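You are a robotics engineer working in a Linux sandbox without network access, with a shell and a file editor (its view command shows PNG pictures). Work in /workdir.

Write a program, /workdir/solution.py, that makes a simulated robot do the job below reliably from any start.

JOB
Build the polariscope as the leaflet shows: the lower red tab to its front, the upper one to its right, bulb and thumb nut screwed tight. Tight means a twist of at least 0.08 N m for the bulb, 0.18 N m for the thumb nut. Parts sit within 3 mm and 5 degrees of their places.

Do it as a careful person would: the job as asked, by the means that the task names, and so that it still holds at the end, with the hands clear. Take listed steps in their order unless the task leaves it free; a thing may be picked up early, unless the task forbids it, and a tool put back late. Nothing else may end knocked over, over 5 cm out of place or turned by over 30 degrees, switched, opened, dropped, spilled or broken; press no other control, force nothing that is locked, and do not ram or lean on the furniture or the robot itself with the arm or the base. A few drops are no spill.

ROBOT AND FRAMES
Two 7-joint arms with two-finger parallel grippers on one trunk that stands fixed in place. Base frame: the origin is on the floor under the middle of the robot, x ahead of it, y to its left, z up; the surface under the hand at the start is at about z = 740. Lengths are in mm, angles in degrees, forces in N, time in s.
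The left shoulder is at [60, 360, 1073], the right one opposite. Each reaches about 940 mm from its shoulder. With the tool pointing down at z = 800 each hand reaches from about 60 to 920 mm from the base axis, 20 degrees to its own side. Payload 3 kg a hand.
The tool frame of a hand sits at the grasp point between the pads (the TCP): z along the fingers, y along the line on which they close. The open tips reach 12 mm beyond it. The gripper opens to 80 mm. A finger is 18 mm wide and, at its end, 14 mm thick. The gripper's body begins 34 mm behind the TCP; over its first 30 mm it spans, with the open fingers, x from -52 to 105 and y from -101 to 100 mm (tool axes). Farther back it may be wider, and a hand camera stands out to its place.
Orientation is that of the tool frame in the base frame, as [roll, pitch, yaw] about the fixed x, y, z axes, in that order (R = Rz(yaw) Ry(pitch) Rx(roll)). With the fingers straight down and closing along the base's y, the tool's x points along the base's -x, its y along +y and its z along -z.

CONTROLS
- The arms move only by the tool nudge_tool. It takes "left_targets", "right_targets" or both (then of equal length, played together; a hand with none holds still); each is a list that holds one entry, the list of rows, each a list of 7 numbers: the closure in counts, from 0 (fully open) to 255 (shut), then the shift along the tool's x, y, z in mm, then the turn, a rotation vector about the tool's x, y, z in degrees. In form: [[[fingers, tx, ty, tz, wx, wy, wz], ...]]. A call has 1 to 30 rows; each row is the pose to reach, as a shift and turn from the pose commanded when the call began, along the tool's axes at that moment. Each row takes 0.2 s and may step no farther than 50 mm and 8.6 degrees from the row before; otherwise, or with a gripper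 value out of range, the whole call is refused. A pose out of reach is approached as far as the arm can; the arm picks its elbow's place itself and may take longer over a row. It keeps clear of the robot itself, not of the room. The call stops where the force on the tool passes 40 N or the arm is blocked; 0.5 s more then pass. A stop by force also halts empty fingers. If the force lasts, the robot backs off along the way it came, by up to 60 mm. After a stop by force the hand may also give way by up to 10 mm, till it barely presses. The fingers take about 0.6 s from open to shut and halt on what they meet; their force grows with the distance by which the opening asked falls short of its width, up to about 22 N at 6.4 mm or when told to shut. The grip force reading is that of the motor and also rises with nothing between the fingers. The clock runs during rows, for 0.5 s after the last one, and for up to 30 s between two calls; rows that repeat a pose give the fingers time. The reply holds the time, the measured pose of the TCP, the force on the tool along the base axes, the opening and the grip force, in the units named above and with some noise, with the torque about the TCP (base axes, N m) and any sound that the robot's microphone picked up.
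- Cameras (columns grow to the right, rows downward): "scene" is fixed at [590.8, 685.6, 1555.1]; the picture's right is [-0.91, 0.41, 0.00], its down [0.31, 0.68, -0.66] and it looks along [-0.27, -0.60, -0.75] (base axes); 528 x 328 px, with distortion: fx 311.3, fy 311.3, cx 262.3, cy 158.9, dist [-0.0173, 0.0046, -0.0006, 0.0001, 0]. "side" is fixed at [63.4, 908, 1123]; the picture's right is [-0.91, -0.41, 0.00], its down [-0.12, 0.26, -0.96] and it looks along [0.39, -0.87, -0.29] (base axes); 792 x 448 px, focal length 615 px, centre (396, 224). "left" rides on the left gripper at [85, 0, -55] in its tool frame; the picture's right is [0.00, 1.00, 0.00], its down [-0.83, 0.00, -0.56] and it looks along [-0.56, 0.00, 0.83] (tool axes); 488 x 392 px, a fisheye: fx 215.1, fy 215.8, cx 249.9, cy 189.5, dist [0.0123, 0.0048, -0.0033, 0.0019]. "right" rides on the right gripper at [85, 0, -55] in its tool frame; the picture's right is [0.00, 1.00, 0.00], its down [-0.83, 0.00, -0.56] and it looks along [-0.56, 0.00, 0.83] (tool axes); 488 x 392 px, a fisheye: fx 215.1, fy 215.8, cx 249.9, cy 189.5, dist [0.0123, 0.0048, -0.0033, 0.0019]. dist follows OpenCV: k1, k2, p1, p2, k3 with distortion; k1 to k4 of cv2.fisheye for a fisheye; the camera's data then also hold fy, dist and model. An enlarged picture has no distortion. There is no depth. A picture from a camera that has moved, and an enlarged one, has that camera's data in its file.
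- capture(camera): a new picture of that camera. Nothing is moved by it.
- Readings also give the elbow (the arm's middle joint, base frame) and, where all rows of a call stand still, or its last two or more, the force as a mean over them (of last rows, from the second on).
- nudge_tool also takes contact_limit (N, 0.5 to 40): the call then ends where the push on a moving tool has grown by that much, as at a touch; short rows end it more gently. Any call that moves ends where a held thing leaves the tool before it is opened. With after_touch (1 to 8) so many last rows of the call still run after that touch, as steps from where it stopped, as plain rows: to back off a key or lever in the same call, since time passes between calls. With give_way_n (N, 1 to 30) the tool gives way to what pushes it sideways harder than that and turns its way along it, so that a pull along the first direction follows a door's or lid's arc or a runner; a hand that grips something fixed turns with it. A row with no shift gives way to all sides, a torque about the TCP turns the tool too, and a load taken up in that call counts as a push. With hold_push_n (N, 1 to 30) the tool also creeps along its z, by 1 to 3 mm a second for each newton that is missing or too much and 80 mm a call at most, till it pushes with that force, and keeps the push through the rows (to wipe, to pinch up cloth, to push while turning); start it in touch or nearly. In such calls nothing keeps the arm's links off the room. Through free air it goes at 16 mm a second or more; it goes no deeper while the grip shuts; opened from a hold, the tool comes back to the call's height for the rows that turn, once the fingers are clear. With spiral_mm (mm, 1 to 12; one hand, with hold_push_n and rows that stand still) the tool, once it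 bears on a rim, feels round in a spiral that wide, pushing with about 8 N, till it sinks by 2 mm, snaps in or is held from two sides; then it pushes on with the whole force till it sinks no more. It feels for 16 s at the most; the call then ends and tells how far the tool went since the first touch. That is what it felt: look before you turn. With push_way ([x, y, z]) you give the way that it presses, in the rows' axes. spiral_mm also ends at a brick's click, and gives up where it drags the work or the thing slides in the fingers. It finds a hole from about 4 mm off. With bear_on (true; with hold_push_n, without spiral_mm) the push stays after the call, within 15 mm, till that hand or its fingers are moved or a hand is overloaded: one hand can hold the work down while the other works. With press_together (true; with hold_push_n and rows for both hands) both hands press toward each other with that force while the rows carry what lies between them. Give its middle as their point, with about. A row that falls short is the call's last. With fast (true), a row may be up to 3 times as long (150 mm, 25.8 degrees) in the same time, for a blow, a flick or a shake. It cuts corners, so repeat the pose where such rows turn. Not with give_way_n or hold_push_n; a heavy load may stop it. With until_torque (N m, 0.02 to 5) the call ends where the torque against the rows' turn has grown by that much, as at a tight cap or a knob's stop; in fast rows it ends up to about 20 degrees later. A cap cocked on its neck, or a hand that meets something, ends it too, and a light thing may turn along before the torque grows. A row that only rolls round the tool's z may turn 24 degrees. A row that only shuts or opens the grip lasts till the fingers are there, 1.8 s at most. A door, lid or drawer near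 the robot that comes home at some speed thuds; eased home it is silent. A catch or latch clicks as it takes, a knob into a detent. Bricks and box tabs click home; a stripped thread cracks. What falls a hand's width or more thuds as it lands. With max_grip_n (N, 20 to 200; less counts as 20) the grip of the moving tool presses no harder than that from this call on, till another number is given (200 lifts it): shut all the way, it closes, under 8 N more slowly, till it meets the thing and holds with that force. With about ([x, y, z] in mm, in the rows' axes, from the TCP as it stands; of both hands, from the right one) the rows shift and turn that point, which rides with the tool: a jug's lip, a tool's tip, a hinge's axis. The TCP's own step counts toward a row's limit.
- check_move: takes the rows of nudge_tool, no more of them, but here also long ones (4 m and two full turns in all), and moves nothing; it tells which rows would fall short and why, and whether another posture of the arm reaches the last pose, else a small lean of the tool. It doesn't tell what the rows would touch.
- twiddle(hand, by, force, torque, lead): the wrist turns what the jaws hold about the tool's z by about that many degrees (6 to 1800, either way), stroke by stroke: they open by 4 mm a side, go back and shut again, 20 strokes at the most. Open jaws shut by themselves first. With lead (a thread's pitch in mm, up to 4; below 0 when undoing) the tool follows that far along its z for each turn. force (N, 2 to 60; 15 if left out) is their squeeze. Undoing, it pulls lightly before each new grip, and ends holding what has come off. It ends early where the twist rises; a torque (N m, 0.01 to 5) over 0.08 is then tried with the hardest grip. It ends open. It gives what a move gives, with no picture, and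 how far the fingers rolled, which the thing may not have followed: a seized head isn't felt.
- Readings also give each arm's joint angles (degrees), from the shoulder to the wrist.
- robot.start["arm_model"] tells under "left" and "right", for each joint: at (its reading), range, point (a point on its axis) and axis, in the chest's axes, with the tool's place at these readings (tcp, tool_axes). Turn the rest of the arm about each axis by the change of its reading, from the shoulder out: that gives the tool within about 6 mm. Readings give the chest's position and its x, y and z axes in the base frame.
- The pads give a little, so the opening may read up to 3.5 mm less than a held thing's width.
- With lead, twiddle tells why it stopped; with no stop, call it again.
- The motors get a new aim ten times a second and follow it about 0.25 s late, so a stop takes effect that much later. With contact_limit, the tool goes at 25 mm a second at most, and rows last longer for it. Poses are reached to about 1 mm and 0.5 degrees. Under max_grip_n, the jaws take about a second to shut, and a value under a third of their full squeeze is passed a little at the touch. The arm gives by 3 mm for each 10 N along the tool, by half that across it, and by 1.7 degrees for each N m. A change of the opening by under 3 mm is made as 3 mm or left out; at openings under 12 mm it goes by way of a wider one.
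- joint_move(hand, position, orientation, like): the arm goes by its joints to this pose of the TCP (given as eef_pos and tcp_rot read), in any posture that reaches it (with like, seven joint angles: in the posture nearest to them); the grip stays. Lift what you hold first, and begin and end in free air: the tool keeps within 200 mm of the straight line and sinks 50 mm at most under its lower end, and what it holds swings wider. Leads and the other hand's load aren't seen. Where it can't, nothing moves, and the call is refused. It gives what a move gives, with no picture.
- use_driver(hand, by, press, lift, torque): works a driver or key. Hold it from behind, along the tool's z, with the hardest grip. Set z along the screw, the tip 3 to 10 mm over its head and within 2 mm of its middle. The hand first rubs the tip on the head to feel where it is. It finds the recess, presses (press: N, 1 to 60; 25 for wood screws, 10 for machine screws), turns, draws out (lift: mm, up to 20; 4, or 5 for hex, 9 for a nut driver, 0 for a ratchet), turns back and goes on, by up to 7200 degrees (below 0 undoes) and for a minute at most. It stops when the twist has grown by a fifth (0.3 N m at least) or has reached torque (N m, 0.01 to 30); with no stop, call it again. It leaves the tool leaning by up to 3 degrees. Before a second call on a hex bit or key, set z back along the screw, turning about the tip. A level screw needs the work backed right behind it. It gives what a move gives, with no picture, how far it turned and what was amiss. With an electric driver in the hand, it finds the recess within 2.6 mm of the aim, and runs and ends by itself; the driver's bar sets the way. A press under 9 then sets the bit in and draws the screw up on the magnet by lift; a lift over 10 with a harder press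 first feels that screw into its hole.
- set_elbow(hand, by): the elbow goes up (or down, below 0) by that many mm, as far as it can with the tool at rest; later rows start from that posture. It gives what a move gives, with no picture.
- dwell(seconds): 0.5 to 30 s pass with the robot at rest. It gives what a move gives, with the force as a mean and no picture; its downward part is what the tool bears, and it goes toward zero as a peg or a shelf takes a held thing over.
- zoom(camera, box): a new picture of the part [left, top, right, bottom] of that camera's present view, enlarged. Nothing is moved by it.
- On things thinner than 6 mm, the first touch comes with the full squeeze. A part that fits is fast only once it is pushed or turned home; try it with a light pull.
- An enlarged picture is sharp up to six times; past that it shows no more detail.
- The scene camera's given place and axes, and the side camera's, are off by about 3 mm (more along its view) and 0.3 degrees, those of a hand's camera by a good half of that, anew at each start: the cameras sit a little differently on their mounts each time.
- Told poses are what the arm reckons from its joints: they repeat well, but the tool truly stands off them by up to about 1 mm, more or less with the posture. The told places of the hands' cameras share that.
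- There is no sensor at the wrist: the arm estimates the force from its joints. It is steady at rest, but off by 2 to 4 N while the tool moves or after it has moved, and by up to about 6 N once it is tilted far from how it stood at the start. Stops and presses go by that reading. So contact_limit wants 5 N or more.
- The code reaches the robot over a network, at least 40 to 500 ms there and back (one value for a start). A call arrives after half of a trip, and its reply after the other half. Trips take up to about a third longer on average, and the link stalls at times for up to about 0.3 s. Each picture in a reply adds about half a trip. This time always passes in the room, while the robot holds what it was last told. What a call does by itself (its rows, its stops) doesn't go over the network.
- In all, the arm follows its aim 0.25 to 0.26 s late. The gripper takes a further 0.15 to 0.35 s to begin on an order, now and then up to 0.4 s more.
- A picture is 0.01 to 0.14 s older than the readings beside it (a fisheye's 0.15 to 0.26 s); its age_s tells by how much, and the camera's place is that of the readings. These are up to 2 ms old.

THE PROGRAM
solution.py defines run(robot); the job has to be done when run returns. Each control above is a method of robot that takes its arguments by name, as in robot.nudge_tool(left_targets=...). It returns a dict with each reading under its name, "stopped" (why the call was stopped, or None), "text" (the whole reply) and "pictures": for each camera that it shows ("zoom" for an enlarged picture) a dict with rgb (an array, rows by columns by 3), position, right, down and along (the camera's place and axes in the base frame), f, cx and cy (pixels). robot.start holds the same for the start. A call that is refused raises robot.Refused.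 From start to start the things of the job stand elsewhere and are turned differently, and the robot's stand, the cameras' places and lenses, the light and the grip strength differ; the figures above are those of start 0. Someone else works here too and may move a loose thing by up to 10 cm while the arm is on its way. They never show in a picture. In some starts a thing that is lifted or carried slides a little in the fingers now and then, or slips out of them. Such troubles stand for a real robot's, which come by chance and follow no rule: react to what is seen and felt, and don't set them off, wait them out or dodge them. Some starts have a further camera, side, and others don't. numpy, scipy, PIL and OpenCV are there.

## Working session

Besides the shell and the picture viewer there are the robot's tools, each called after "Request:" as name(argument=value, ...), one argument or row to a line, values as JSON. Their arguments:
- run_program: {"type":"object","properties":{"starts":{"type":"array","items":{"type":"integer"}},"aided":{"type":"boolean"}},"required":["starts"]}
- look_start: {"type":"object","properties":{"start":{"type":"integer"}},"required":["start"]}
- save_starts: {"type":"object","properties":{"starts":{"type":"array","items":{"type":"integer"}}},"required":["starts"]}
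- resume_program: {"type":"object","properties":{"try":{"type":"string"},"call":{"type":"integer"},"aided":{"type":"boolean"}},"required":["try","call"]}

Start 0 reads:
time: 0.0
left_eef_pos: [598.8, 195.0, 1081.3]
left_tcp_rot: [180.0, 0.0, 180.0]
left_wrist_force: [0.0, 0.0, 0.0]
left_ft_torque: [0.0, 0.0, 0.0]
left_opening: 80.0
left_grip_force: 0.0
left_joint angles: [12.1, 2.2, 5.0, 114.2, -0.2, 63.6, 17.2]
left_elbow: [151.0, 333.1, 1386.1]
right_eef_pos: [473.2, -281.2, 1082.2]
right_tcp_rot: [180.0, 0.0, -180.0]
right_wrist_force: [0.0, 0.0, 0.0]
right_ft_torque: [0.0, 0.0, 0.0]
right_opening: 80.0
right_grip_force: 0.1
right_joint angles: [5.7, -22.6, 4.7, 140.5, 2.0, 62.1, 9.1]
right_elbow: [14.3, -358.0, 1396.0]
chest position: [-0.1, 0.2, 1073.0]
chest axes: [[1.0, -0.0002, 0.0], [0.0002, 1.0, 0.0], [0.0, 0.0, 1.0]]
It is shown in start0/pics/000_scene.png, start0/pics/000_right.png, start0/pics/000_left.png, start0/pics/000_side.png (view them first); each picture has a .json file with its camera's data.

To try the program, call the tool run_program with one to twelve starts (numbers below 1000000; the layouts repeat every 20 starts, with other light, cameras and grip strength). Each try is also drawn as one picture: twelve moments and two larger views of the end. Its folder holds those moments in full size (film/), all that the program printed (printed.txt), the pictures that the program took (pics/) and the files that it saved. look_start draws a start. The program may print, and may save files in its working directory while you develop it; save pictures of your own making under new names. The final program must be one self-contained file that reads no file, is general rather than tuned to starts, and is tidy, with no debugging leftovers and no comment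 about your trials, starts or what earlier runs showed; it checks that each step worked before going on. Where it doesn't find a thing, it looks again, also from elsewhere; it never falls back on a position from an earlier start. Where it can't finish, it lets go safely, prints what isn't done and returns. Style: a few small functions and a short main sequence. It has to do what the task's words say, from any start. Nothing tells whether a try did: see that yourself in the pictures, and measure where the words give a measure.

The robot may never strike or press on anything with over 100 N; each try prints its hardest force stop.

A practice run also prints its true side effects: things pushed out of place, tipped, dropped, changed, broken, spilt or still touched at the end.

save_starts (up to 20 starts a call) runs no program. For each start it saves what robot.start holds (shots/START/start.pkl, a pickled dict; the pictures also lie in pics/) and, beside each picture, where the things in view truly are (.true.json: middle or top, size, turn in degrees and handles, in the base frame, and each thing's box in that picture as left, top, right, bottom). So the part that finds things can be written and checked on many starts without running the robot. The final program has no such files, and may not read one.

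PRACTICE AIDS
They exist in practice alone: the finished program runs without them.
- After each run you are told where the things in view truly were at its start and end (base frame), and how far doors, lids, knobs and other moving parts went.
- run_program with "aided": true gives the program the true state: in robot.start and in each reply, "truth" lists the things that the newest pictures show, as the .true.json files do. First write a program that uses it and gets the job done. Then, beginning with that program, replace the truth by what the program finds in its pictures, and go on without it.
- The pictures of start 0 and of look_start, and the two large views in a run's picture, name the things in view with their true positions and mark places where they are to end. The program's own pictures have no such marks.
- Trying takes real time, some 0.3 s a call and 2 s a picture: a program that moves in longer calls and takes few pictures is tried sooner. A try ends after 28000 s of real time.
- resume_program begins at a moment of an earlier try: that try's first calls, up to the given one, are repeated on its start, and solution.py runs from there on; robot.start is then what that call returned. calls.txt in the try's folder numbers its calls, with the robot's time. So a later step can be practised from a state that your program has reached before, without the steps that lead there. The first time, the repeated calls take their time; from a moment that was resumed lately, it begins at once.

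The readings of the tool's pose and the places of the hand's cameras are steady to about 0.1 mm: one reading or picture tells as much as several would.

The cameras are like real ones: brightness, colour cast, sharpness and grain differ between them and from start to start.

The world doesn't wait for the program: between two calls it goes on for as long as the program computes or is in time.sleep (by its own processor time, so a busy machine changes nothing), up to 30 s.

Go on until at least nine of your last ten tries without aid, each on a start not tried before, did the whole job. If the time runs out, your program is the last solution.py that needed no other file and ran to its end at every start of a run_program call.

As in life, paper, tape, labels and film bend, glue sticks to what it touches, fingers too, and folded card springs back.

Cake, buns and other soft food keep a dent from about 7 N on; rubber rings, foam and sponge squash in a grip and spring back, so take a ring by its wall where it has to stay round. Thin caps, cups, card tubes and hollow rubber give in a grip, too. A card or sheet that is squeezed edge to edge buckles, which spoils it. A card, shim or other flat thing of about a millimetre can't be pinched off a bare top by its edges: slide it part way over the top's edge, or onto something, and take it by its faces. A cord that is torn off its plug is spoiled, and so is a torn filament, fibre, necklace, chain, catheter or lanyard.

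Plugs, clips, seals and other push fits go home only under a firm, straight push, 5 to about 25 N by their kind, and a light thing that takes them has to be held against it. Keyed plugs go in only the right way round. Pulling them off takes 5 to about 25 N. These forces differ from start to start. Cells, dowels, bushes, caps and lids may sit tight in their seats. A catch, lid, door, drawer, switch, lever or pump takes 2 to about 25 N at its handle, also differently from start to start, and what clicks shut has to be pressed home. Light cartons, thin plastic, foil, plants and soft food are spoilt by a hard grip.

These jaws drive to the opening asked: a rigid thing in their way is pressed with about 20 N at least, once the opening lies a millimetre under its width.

```bash
cd /workdir; ls -laR . | head -60; cat start0/pics/*.json
```

```text
.:
total 16
drwxr-xr-x  4 agent agent 4096 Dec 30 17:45 .
drwxr-xr-x 22 root  root  4096 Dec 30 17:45 ..
drwxr-xr-x  2 agent agent 4096 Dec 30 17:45 pics
drwxr-xr-x  3 agent agent 4096 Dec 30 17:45 start0

./pics:
total 8
drwxr-xr-x 2 agent agent 4096 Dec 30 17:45 .
drwxr-xr-x 4 agent agent 4096 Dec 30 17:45 ..

./start0:
total 12
drwxr-xr-x 3 agent agent 4096 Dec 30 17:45 .
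drwxr-xr-x 4 agent agent 4096 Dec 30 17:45 ..
drwxr-xr-x 2 agent agent 4096 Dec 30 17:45 pics

./start0/pics:
total 1240
drwxr-xr-x 2 agent agent   4096 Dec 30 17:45 .
drwxr-xr-x 3 agent agent   4096 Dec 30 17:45 ..
-rw-r--r-- 1 agent agent    269 Jan  1  1970 000_left.json
-rw-r--r-- 1 agent agent 262791 Jan  1  1970 000_left.png
-rw-r--r-- 1 agent agent    267 Jan  1  1970 000_right.json
-rw-r--r-- 1 agent agent 269270 Jan  1  1970 000_right.png
-rw-r--r-- 1 agent agent    275 Jan  1  1970 000_scene.json
-rw-r--r-- 1 agent agent 238978 Jan  1  1970 000_scene.png
-rw-r--r-- 1 agent agent    196 Jan  1  1970 000_side.json
-rw-r--r-- 1 agent agent 464903 Jan  1  1970 000_side.png
{"position": [512.9, 195.4, 1136.1], "right": [-0.001, 1.0, -0.0002], "down": [0.8269, 0.0009, 0.5623], "along": [0.5623, 0.0004, -0.8269], "f": 215.1, "cx": 249.9, "cy": 189.5, "fy": 215.8, "dist": [0.0123, 0.0048, -0.0033, 0.0019], "model": "fisheye", "age_s": 0.249}{"position": [388.1, -281.4, 1135.6], "right": [-0.0009, 1.0, 0.0001], "down": [0.827, 0.0007, 0.5621], "along": [0.5621, 0.0005, -0.827], "f": 215.1, "cx": 249.9, "cy": 189.5, "fy": 215.8, "dist": [0.0123, 0.0048, -0.0033, 0.0019], "model": "fisheye", "age_s": 0.19}{"position": [590.8, 685.6, 1555.1], "right": [-0.9109, 0.4126, 0.0], "down": [0.3096, 0.6836, -0.6609], "along": [-0.2727, -0.6021, -0.7505], "f": 311.3, "cx": 262.3, "cy": 158.9, "fy": 311.3, "dist": [-0.0173, 0.0046, -0.0006, 0.0001, 0], "model": "radial", "age_s": 0.042}{"position": [63.4, 908.0, 1123.0], "right": [-0.9135, -0.4068, 0.0], "down": [-0.1172, 0.2632, -0.9576], "along": [0.3895, -0.8748, -0.2881], "f": 615.4, "cx": 396.0, "cy": 224.0, "age_s": 0.039}
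```

View /workdir/start0/pics/000_scene.png

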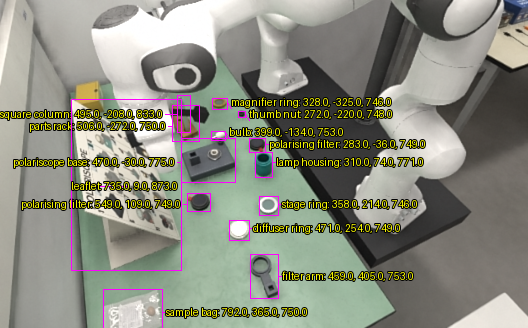

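View /workdir/start0/pics/000_right.png

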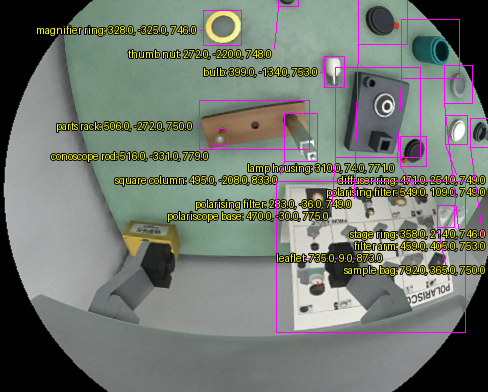

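View /workdir/start0/pics/000_left.png

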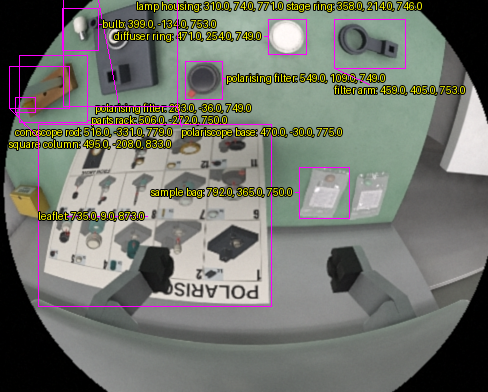

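View /workdir/start0/pics/000_side.png

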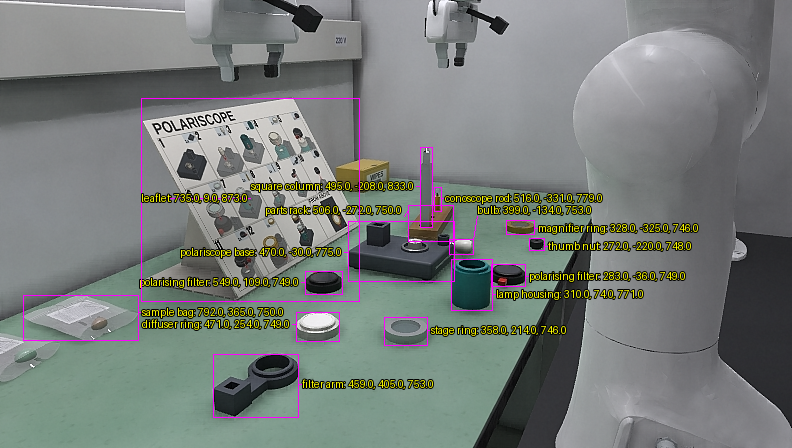

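Request:
save_starts(
  starts=[0,1,2,3,4,5,6,7,8,9,10,11,12,13,14,15,16,17,18,19],
)

```text
shots/0: start.pkl, pics/000_scene.true.json, pics/000_right.true.json, pics/000_left.true.json, pics/000_side.true.json
shots/1: start.pkl, pics/000_scene.true.json, pics/000_right.true.json, pics/000_left.true.json, pics/000_side.true.json
shots/2: start.pkl, pics/000_scene.true.json, pics/000_right.true.json, pics/000_left.true.json, pics/000_side.true.json
shots/3: start.pkl, pics/000_scene.true.json, pics/000_right.true.json, pics/000_left.true.json, pics/000_side.true.json
shots/4: start.pkl, pics/000_scene.true.json, pics/000_right.true.json, pics/000_left.true.json, pics/000_side.true.json
shots/5: start.pkl, pics/000_scene.true.json, pics/000_right.true.json, pics/000_left.true.json, pics/000_side.true.json
shots/6: start.pkl, pics/000_scene.true.json, pics/000_right.true.json, pics/000_left.true.json, pics/000_side.true.json
shots/7: start.pkl, pics/000_scene.true.json, pics/000_right.true.json, pics/000_left.true.json, pics/000_side.true.json
shots/8: start.pkl, pics/000_scene.true.json, pics/000_right.true.json, pics/000_left.true.json, pics/000_side.true.json
shots/9: start.pkl, pics/000_scene.true.json, pics/000_right.true.json, pics/000_left.true.json, pics/000_side.true.json
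shots/10: start.pkl, pics/000_scene.true.json, pics/000_right.true.json, pics/000_left.true.json, pics/000_side.true.json
shots/11: start.pkl, pics/000_scene.true.json, pics/000_right.true.json, pics/000_left.true.json, pics/000_side.true.json
shots/12: start.pkl, pics/000_scene.true.json, pics/000_right.true.json, pics/000_left.true.json, pics/000_side.true.json
shots/13: start.pkl, pics/000_scene.true.json, pics/000_right.true.json, pics/000_left.true.json, pics/000_side.true.json
shots/14: start.pkl, pics/000_scene.true.json, pics/000_right.true.json, pics/000_left.true.json, pics/000_side.true.json
shots/15: start.pkl, pics/000_scene.true.json, pics/000_right.true.json, pics/000_left.true.json, pics/000_side.true.json
shots/16: start.pkl, pics/000_scene.true.json, pics/000_right.true.json, pics/000_left.true.json, pics/000_side.true.json
shots/17: start.pkl, pics/000_scene.true.json, pics/000_right.true.json, pics/000_left.true.json, pics/000_side.true.json
shots/18: start.pkl, pics/000_scene.true.json, pics/000_right.true.json, pics/000_left.true.json, pics/000_side.true.json
shots/19: start.pkl, pics/000_scene.true.json, pics/000_right.true.json, pics/000_left.true.json, pics/000_side.true.json
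```

```bash
cd /workdir; nproc; free -g; python3 -c "import sys,numpy,scipy,cv2,PIL;print(sys.version,numpy.__version__,scipy.__version__,cv2.__version__,PIL.__version__)"; pip list 2>/dev/null | head -50
```

```text
2
               total        used        free      shared  buff/cache   available
Mem:               3           0           3           0           0           3
Swap:              0           0           0
3.13.15 (main, Aug  5 2026, 12:25:43) [GCC 15.3.0] 2.3.5 1.16.1 4.12.0 12.3.0
```

```bash
cd /workdir; ls -R shots/0; cat shots/0/pics/000_scene.true.json; echo; python3 -c "
import pickle
s=pickle.load(open('shots/0/start.pkl','rb'))
for k,v in s.items():
    if k=='pictures':
        for c,p in v.items(): print(c,{kk:(vv if kk!='rgb' else vv.shape) for kk,vv in p.items()})
    else: print(k,':',v)
"
```

```text
shots/0:
pics
start.pkl

shots/0/pics:
000_left.json
000_left.png
000_left.true.json
000_right.json
000_right.png
000_right.true.json
000_scene.json
000_scene.png
000_scene.true.json
000_side.json
000_side.png
000_side.true.json
{"time_s": 0.0, "things": [{"name": "lamp housing", "centre": [310.0, 74.0, 771.0], "size": [58.0, 58.0, 62.0], "yaw": 14.0, "tilt": 0, "foot_top_z": [740.0, 801.0], "box": [255, 152, 272, 177]}, {"name": "diffuser ring", "centre": [471.0, 254.0, 749.0], "size": [58.0, 58.0, 18.0], "yaw": 77.0, "tilt": 0, "foot_top_z": [740.0, 757.0], "box": [229, 220, 249, 240]}, {"name": "polarising filter", "centre": [549.0, 109.0, 749.0], "size": [58.0, 71.0, 18.0], "yaw": 47.0, "tilt": 0, "foot_top_z": [740.0, 757.0], "box": [187, 193, 210, 211]}, {"name": "stage ring", "centre": [358.0, 214.0, 746.0], "size": [58.0, 58.0, 12.0], "yaw": -137.0, "tilt": 0, "foot_top_z": [740.0, 752.0], "box": [259, 196, 278, 215]}, {"name": "conoscope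 rod", "centre": [516.0, -331.0, 779.0], "size": [14.0, 14.0, 66.0], "yaw": -80.0, "tilt": 0, "foot_top_z": [746.0, 812.0]}, {"name": "square column", "centre": [495.0, -208.0, 833.0], "size": [18.0, 18.0, 174.0], "yaw": -80.0, "tilt": 0, "foot_top_z": [746.0, 920.0], "box": [177, 95, 190, 132]}, {"name": "filter arm", "centre": [459.0, 405.0, 753.0], "size": [58.0, 113.0, 26.0], "yaw": -2.0, "tilt": 0, "foot_top_z": [740.0, 766.0], "box": [250, 254, 278, 298]}, {"name": "polarising filter", "centre": [283.0, -36.0, 749.0], "size": [58.0, 71.0, 18.0], "yaw": -179.0, "tilt": 0, "foot_top_z": [740.0, 757.0], "box": [249, 138, 265, 152]}, {"name": "magnifier ring", "centre": [328.0, -325.0, 746.0], "size": [58.0, 58.0, 12.0], "yaw": 165.0, "tilt": 0, "foot_top_z": [740.0, 752.0], "box": [212, 98, 227, 109]}, {"name": "bulb", "centre": [399.0, -134.0, 753.0], "size": [26.0, 26.0, 52.0], "yaw": 98.0, "tilt": 90, "foot_top_z": [735.0, 771.0], "box": [211, 131, 225, 140]}, {"name": "thumb nut", "centre": [272.0, -220.0, 748.0], "size": [26.0, 26.0, 16.0], "yaw": 24.0, "tilt": 0, "foot_top_z": [740.0, 756.0], "box": [238, 111, 245, 117]}, {"name": "parts rack", "centre": [506.0, -272.0, 750.0], "size": [190.0, 60.0, 21.0], "yaw": -80.0, "tilt": 0, "foot_top_z": [740.0, 761.0], "box": [172, 105, 199, 141]}, {"name": "leaflet", "centre": [735.0, 9.0, 873.0], "size": [420.0, 193.0, 265.0], "yaw": -89.0, "tilt": 0, "foot_top_z": [740.0, 1005.0], "box": [71, 99, 181, 270]}, {"name": "polariscope base", "centre": [470.0, -30.0, 775.0], "size": [116.0, 156.0, 70.0], "yaw": -90.0, "tilt": 0, "foot_top_z": [740.0, 810.0], "box": [181, 138, 235, 182]}, {"name": "sample bag", "centre": [792.0, 365.0, 750.0], "size": [90.0, 130.0, 20.0], "yaw": -96.0, "tilt": 0, "foot_top_z": [740.0, 760.0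], "box": [103, 289, 162, 330]}]}
stopped : None
text : time: 0.0
left_eef_pos: [598.8, 195.0, 1081.3]
left_tcp_rot: [180.0, 0.0, 180.0]
left_wrist_force: [0.0, 0.0, 0.0]
left_ft_torque: [0.0, 0.0, 0.0]
left_opening: 80.0
left_grip_force: 0.0
left_joint angles: [12.1, 2.2, 5.0, 114.2, -0.2, 63.6, 17.2]
left_elbow: [151.0, 333.1, 1386.1]
right_eef_pos: [473.2, -281.2, 1082.2]
right_tcp_rot: [180.0, 0.0, -180.0]
right_wrist_force: [0.0, 0.0, 0.0]
right_ft_torque: [0.0, 0.0, 0.0]
right_opening: 80.0
right_grip_force: 0.1
right_joint angles: [5.7, -22.6, 4.7, 140.5, 2.0, 62.1, 9.1]
right_elbow: [14.3, -358.0, 1396.0]
chest position: [-0.1, 0.2, 1073.0]
chest axes: [[1.0, -0.0002, 0.0], [0.0002, 1.0, 0.0], [0.0, 0.0, 1.0]]
time : 0.0
left_eef_pos : [598.8, 195.0, 1081.3]
left_tcp_rot : [180.0, 0.0, 180.0]
left_wrist_force : [0.0, 0.0, 0.0]
left_ft_torque : [0.0, 0.0, 0.0]
left_opening : 80.0
left_grip_force : 0.0
left_joint angles : [12.1, 2.2, 5.0, 114.2, -0.2, 63.6, 17.2]
left_elbow : [151.0, 333.1, 1386.1]
right_eef_pos : [473.2, -281.2, 1082.2]
right_tcp_rot : [180.0, 0.0, -180.0]
right_wrist_force : [0.0, 0.0, 0.0]
right_ft_torque : [0.0, 0.0, 0.0]
right_opening : 80.0
right_grip_force : 0.1
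right_joint angles : [5.7, -22.6, 4.7, 140.5, 2.0, 62.1, 9.1]
right_elbow : [14.3, -358.0, 1396.0]
chest position : [-0.1, 0.2, 1073.0]
chest axes : [[1.0, -0.0002, 0.0], [0.0002, 1.0, 0.0], [0.0, 0.0, 1.0]]
scene {'position': array([ 590.8,  685.6, 1555.1]), 'right': array([-0.9109,  0.4126,  0.    ]), 'down': array([ 0.3096,  0.6836, -0.6609]), 'along': array([-0.2727, -0.6021, -0.7505]), 'f': 311.3, 'cx': 262.3, 'cy': 158.9, 'fy': 311.3, 'dist': array([-0.0173,  0.0046, -0.0006,  0.0001,  0.    ]), 'model': 'radial', 'age_s': 0.042, 'rgb': (328, 528, 3)}
right {'position': array([ 388.1, -281.4, 1135.6]), 'right': array([-9.e-04,  1.e+00,  1.e-04]), 'down': array([8.270e-01, 7.000e-04, 5.621e-01]), 'along': array([ 5.621e-01,  5.000e-04, -8.270e-01]), 'f': 215.1, 'cx': 249.9, 'cy': 189.5, 'fy': 215.8, 'dist': array([ 0.0123,  0.0048, -0.0033,  0.0019]), 'model': 'fisheye', 'age_s': 0.19, 'rgb': (392, 488, 3)}
left {'position': array([ 512.9,  195.4, 1136.1]), 'right': array([-1.e-03,  1.e+00, -2.e-04]), 'down': array([0.8269, 0.0009, 0.5623]), 'along': array([ 5.623e-01,  4.000e-04, -8.269e-01]), 'f': 215.1, 'cx': 249.9, 'cy': 189.5, 'fy': 215.8, 'dist': array([ 0.0123,  0.0048, -0.0033,  0.0019]), 'model': 'fisheye', 'age_s': 0.249, 'rgb': (392, 488, 3)}
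side {'position': array([  63.4,  908. , 1123. ]), 'right': array([-0.9135, -0.4068,  0.    ]), 'down': array([-0.1172,  0.2632, -0.9576]), 'along': array([ 0.3895, -0.8748, -0.2881]), 'f': 615.4, 'cx': 396.0, 'cy': 224.0, 'age_s': 0.039, 'rgb': (448, 792, 3)}
arm_model : {'left': {'at': [12.06, 2.23, 5.03, 114.21, -0.2, 63.57, 17.19], 'range': [[-164.0, 164.0], [-99.0, 99.0], [-164.0, 164.0], [6.0, 174.0], [-164.0, 164.0], [-33.0, 179.0], [-209.0, 119.0]], 'point': [[60.0, 360.0, 0.0], [60.0, 360.0, 0.0], [72.0, 357.4, 315.8], [150.8, 333.2, 312.6], [514.5, 221.1, 215.5], [514.5, 221.1, 215.5], [598.6, 195.1, 108.5]], 'axis': [[0.0, 0.0, -1.0], [0.2089, 0.9779, 0.0], [-0.038, 0.0081, -0.9992], [0.2937, 0.9559, -0.0034], [-0.8555, 0.2645, 0.4451], [0.2952, 0.9554, -0.0003], [0.0, 0.0003, 1.0]], 'slides': [False, False, False, False, False, False, False], 'tcp': [598.6, 195.1, 8.5], 'tool_axes': [[-1.0, -0.0003, 0.0], [-0.0003, 1.0, -0.0003], [0.0, -0.0003, -1.0]]}, 'right': {'at': [5.72, -22.64, 4.71, 140.53, 2.05, 62.07, 9.09], 'range': [[-164.0, 164.0], [-99.0, 99.0], [-164.0, 164.0], [6.0, 174.0], [-164.0, 164.0], [-33.0, 179.0], [-209.0, 119.0]], 'point': [[60.0, -360.0, 0.0], [60.0, -360.0, 0.0], [-61.0, -372.1, 291.6], [13.8, -357.8, 323.3], [386.4, -295.1, 216.2], [386.4, -295.1, 216.2], [473.3, -281.2, 109.2]], 'axis': [[0.0, 0.0, 1.0], [-0.0996, 0.995, 0.0], [-0.383, -0.0383, 0.9229], [-0.1747, 0.9841, -0.0316], [0.8723, 0.1398, -0.4686], [-0.1583, 0.9874, 0.0], [-0.0002, -0.0001, -1.0]], 'slides': [False, False, False, False, False, False, False], 'tcp': [473.3, -281.2, 9.2], 'tool_axes': [[-1.0, -0.0004, 0.0002], [-0.0004, 1.0, -0.0001], [-0.0002, -0.0001, -1.0]]}}
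```

```bash
cd /workdir; mkdir -p dev; cat > dev/lib0.py <<'EOF'
import numpy as np, cv2, pickle
from scipy.spatial.transform import Rotation as Rot

def rpy(a): return Rot.from_euler('xyz', a, degrees=True).as_matrix()
def down(yaw=0, pitch=0):
    return Rot.from_euler('z', yaw, degrees=True).as_matrix() @ Rot.from_euler('y', pitch, degrees=True).as_matrix() @ np.diag([-1., 1, -1])

class Arm:
    def __init__(s, robot, side):
        s.robot, s.side = robot, side
        s.r = robot.start
        s.p = np.array(s.r[side+'_eef_pos'], float); s.R = rpy(s.r[side+'_tcp_rot']); s.g = 0
    def meas(s):
        return np.array(s.r[s.side+'_eef_pos'], float), rpy(s.r[s.side+'_tcp_rot'])
    def go(s, p=None, R=None, g=None, step=45, astep=8, **kw):
        p = s.p if p is None else np.array(p, float); R = s.R if R is None else R
        if g is not None: s.g = g
        while True:
            d = s.R.T @ (p - s.p); w = Rot.from_matrix(s.R.T @ R).as_rotvec(degrees=True)
            n = max(1, int(np.ceil(max(np.linalg.norm(d)/step, np.linalg.norm(w)/astep))))
            m = min(n, 30)
            rows = [[s.g, *(d*i/n), *(w*i/n)] for i in range(1, m+1)]
            s.r = s.robot.nudge_tool(**{s.side+'_targets': [[[float(x) for x in r] for r in rows]]}, **kw)
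            s.p = s.p + s.R @ (d*m/n); s.R = s.R @ Rot.from_rotvec(w*m/n, degrees=True).as_matrix()
            if s.r['stopped']:
                s.p, s.R = s.meas()
                return s.r
            if m == n: return s.r
EOF
cat dev/lib0.py > solution.py; cat >> solution.py <<'EOF'

def run(robot):
    L = Arm(robot, 'left')
    r = L.go([600, 10, 1060], down(0, -20))
    print(r['text']); print(r['pictures'].keys())
    r = robot.capture(camera='left')
    print(r['text'])
    for box in ([100,60,400,330],[100,60,250,190],[250,60,400,190],[100,170,250,300],[250,170,400,300]):
        r = robot.zoom(camera='left', box=box)
        p = r['pictures']['zoom']
        print(r['text'], {k:(v if k!='rgb' else v.shape) for k,v in p.items()})
    r = robot.zoom(camera='side', box=[140,90,370,310])
    r = robot.zoom(camera='side', box=[340,130,560,320])
EOF
```

```text
(no output)
```

Request:
run_program(
  starts=[0],
)

```text
start 0: the program ran to its end; ended at 2 s after 9 calls; force stops 0; side effects: none; picture: runs/002_start0/film.png
truly, at the start (base frame, mm): lamp housing middle [310.0, 74.0, 771.0], turned 14.0 degrees; diffuser ring middle [471.0, 254.0, 749.0], turned 77.0 degrees; polarising filter middle [549.0, 109.0, 749.0], turned 47.0 degrees; stage ring middle [358.0, 214.0, 746.0], turned -137.0 degrees; conoscope rod middle [516.0, -331.0, 779.0], turned -80.0 degrees; square column middle [495.0, -208.0, 833.0], turned -80.0 degrees; filter arm middle [459.0, 405.0, 753.0], turned -2.0 degrees; polarising filter middle [283.0, -36.0, 749.0], turned -179.0 degrees; magnifier ring middle [328.0, -325.0, 746.0], turned 165.0 degrees; bulb middle [399.0, -134.0, 753.0], turned 98.0 degrees; thumb nut middle [272.0, -220.0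, 748.0], turned 24.0 degrees; parts rack middle [506.0, -272.0, 750.0], turned -80.0 degrees; leaflet middle [735.0, 9.0, 873.0], turned -89.0 degrees; polariscope base middle [470.0, -30.0, 775.0], turned -90.0 degrees; sample bag middle [792.0, 365.0, 750.0], turned -96.0 degrees
truly, at the end (base frame, mm): lamp housing middle [310.0, 74.0, 771.0], turned 14.0 degrees; diffuser ring middle [471.0, 254.0, 749.0], turned 77.0 degrees; polarising filter middle [549.0, 109.0, 749.0], turned 47.0 degrees; stage ring middle [358.0, 214.0, 746.0], turned -137.0 degrees; conoscope rod middle [516.0, -331.0, 779.0], turned -80.0 degrees; square column middle [495.0, -208.0, 833.0], turned -80.0 degrees; filter arm middle [459.0, 405.0, 753.0], turned -2.0 degrees; polarising filter middle [283.0, -36.0, 749.0], turned -179.0 degrees; magnifier ring middle [328.0, -325.0, 746.0], turned 165.0 degrees; bulb middle [399.0, -134.0, 753.0], turned 98.0 degrees; thumb nut middle [272.0, -220.0, 748.0], turned 24.0 degrees; leaflet middle [735.0, 9.0, 873.0], turned -89.0 degrees; polariscope base middle [470.0, -30.0, 775.0], turned -90.0 degrees; parts rack middle [506.0, -272.0, 750.0], turned -80.0 degrees
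time: 1.7
left_eef_pos: [599.7, 9.0, 1060.1]
left_tcp_rot: [-179.9, 20.0, 179.9]
left_wrist_force: [-1.0, -1.1, 0.0]
left_ft_torque: [-0.06, -0.19, 0.05]
left_opening: 80.0
left_grip_force: 0.0
left_joint angles: [23.6, 9.8, 11.8, 112.9, -19.7, 42.5, 47.7]
left_elbow: [174.9, 291.0, 1370.9]
right_eef_pos: [473.2, -281.5, 1082.1]
right_tcp_rot: [180.0, 0.0, -180.0]
right_wrist_force: [0.4, -1.1, -1.4]
right_ft_torque: [0.06, 0.12, -0.04]
right_opening: 80.0
right_grip_force: 0.0
right_joint angles: [5.7, -22.7, 4.7, 140.6, 2.0, 62.1, 9.1]
right_elbow: [14.3, -358.0, 1396.0]
left joints allow a turn about the tool's z of: [260.0, -70.0]
chest position: [-0.0, -0.0, 1073.0]
chest axes: [[1.0, -0.0001, -0.0001], [0.0001, 1.0, 0.0002], [0.0001, -0.0002, 1.0]]
dict_keys([])
taken
1.13 times; it has an f, cx and cy of its own {'position': array([ 500.3,   10.3, 1082.1]), 'right': array([0.e+00, 1.e+00, 1.e-04]), 'down': array([ 5.846e-01, -1.000e-04,  8.113e-01]), 'along': array([ 0.8113,  0.    , -0.5846]), 'f': 243.2, 'cx': 243.6, 'cy': 231.6, 'age_s': 0.231, 'rgb': (488, 488, 3)}
2.33 times; it has an f, cx and cy of its own {'position': array([ 500.3,   10.4, 1082.2]), 'right': array([ 2.e-04,  1.e+00, -0.e+00]), 'down': array([ 5.845e-01, -1.000e-04,  8.114e-01]), 'along': array([ 8.114e-01, -3.000e-04, -5.845e-01]), 'f': 502.0, 'cx': 487.6, 'cy': 453.1, 'age_s': 0.234, 'rgb': (488, 488, 3)}
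2.33 times; it has an f, cx and cy of its own {'position': array([ 500.4,   10.4, 1082.1]), 'right': array([ 3.e-04,  1.e+00, -1.e-04]), 'down': array([ 5.846e-01, -1.000e-04,  8.113e-01]), 'along': array([ 8.113e-01, -3.000e-04, -5.846e-01]), 'f': 501.7, 'cx': -0.4, 'cy': 453.0, 'age_s': 0.247, 'rgb': (488, 488, 3)}
2.44 times; it has an f, cx and cy of its own {'position': array([ 500.3,   10.4, 1082.1]), 'right': array([ 0.e+00,  1.e+00, -3.e-04]), 'down': array([5.846e-01, 2.000e-04, 8.113e-01]), 'along': array([ 8.113e-01, -3.000e-04, -5.846e-01]), 'f': 525.9, 'cx': 487.5, 'cy': 92.9, 'age_s': 0.227, 'rgb': (488, 488, 3)}
2.44 times; it has an f, cx and cy of its own {'position': array([ 500.6,   10.6, 1082.3]), 'right': array([-1.e-04,  1.e+00, -5.e-04]), 'down': array([5.846e-01, 4.000e-04, 8.113e-01]), 'along': array([ 8.113e-01, -2.000e-04, -5.846e-01]), 'f': 525.6, 'cx': -0.5, 'cy': 93.0, 'age_s': 0.23, 'rgb': (488, 488, 3)}
```

```bash
cd /workdir; ls -R runs/002_start0; cat runs/002_start0/calls.txt; cat runs/002_start0/printed.txt | tail -5
```

```text
runs/002_start0:
calls.txt
film
film.png
pics
printed.txt
solution.py

runs/002_start0/film:
00_0s.png
01_0s.png
02_0s.png
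03_0s.png
04_0s.png
05_0s.png
06_2s.png
07_2s.png
08_2s.png
09_2s.png
10_2s.png
11_2s.png

runs/002_start0/pics:
000_left.json
000_left.png
000_right.json
000_right.png
000_scene.json
000_scene.png
000_side.json
000_side.png
002_left.json
002_left.png
003_zoom.json
003_zoom.png
004_zoom.json
004_zoom.png
005_zoom.json
005_zoom.png
006_zoom.json
006_zoom.png
007_zoom.json
007_zoom.png
008_zoom.json
008_zoom.png
009_zoom.json
009_zoom.png
1 1.7 s nudge_tool
2 1.7 s capture
3 1.8 s zoom
4 1.9 s zoom
5 1.9 s zoom
6 2.0 s zoom
7 2.1 s zoom
8 2.2 s zoom
9 2.2 s zoom
1.13 times; it has an f, cx and cy of its own {'position': array([ 500.3,   10.3, 1082.1]), 'right': array([0.e+00, 1.e+00, 1.e-04]), 'down': array([ 5.846e-01, -1.000e-04,  8.113e-01]), 'along': array([ 0.8113,  0.    , -0.5846]), 'f': 243.2, 'cx': 243.6, 'cy': 231.6, 'age_s': 0.231, 'rgb': (488, 488, 3)}
2.33 times; it has an f, cx and cy of its own {'position': array([ 500.3,   10.4, 1082.2]), 'right': array([ 2.e-04,  1.e+00, -0.e+00]), 'down': array([ 5.845e-01, -1.000e-04,  8.114e-01]), 'along': array([ 8.114e-01, -3.000e-04, -5.845e-01]), 'f': 502.0, 'cx': 487.6, 'cy': 453.1, 'age_s': 0.234, 'rgb': (488, 488, 3)}
2.33 times; it has an f, cx and cy of its own {'position': array([ 500.4,   10.4, 1082.1]), 'right': array([ 3.e-04,  1.e+00, -1.e-04]), 'down': array([ 5.846e-01, -1.000e-04,  8.113e-01]), 'along': array([ 8.113e-01, -3.000e-04, -5.846e-01]), 'f': 501.7, 'cx': -0.4, 'cy': 453.0, 'age_s': 0.247, 'rgb': (488, 488, 3)}
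2.44 times; it has an f, cx and cy of its own {'position': array([ 500.3,   10.4, 1082.1]), 'right': array([ 0.e+00,  1.e+00, -3.e-04]), 'down': array([5.846e-01, 2.000e-04, 8.113e-01]), 'along': array([ 8.113e-01, -3.000e-04, -5.846e-01]), 'f': 525.9, 'cx': 487.5, 'cy': 92.9, 'age_s': 0.227, 'rgb': (488, 488, 3)}
2.44 times; it has an f, cx and cy of its own {'position': array([ 500.6,   10.6, 1082.3]), 'right': array([-1.e-04,  1.e+00, -5.e-04]), 'down': array([5.846e-01, 4.000e-04, 8.113e-01]), 'along': array([ 8.113e-01, -2.000e-04, -5.846e-01]), 'f': 525.6, 'cx': -0.5, 'cy': 93.0, 'age_s': 0.23, 'rgb': (488, 488, 3)}
```

```bash
cd /workdir; python3 -c "
from PIL import Image
d='runs/002_start0/pics/'
ims=[Image.open(d+f'00{i}_zoom.png').rotate(180) for i in (7,6,5,4)]
W=Image.new('RGB',(976,976))
for k,im in enumerate(ims): W.paste(im,((k%2)*488,(k//2)*488))
W.save('pics/leaf.png')
"
```

```text
(no output)
```

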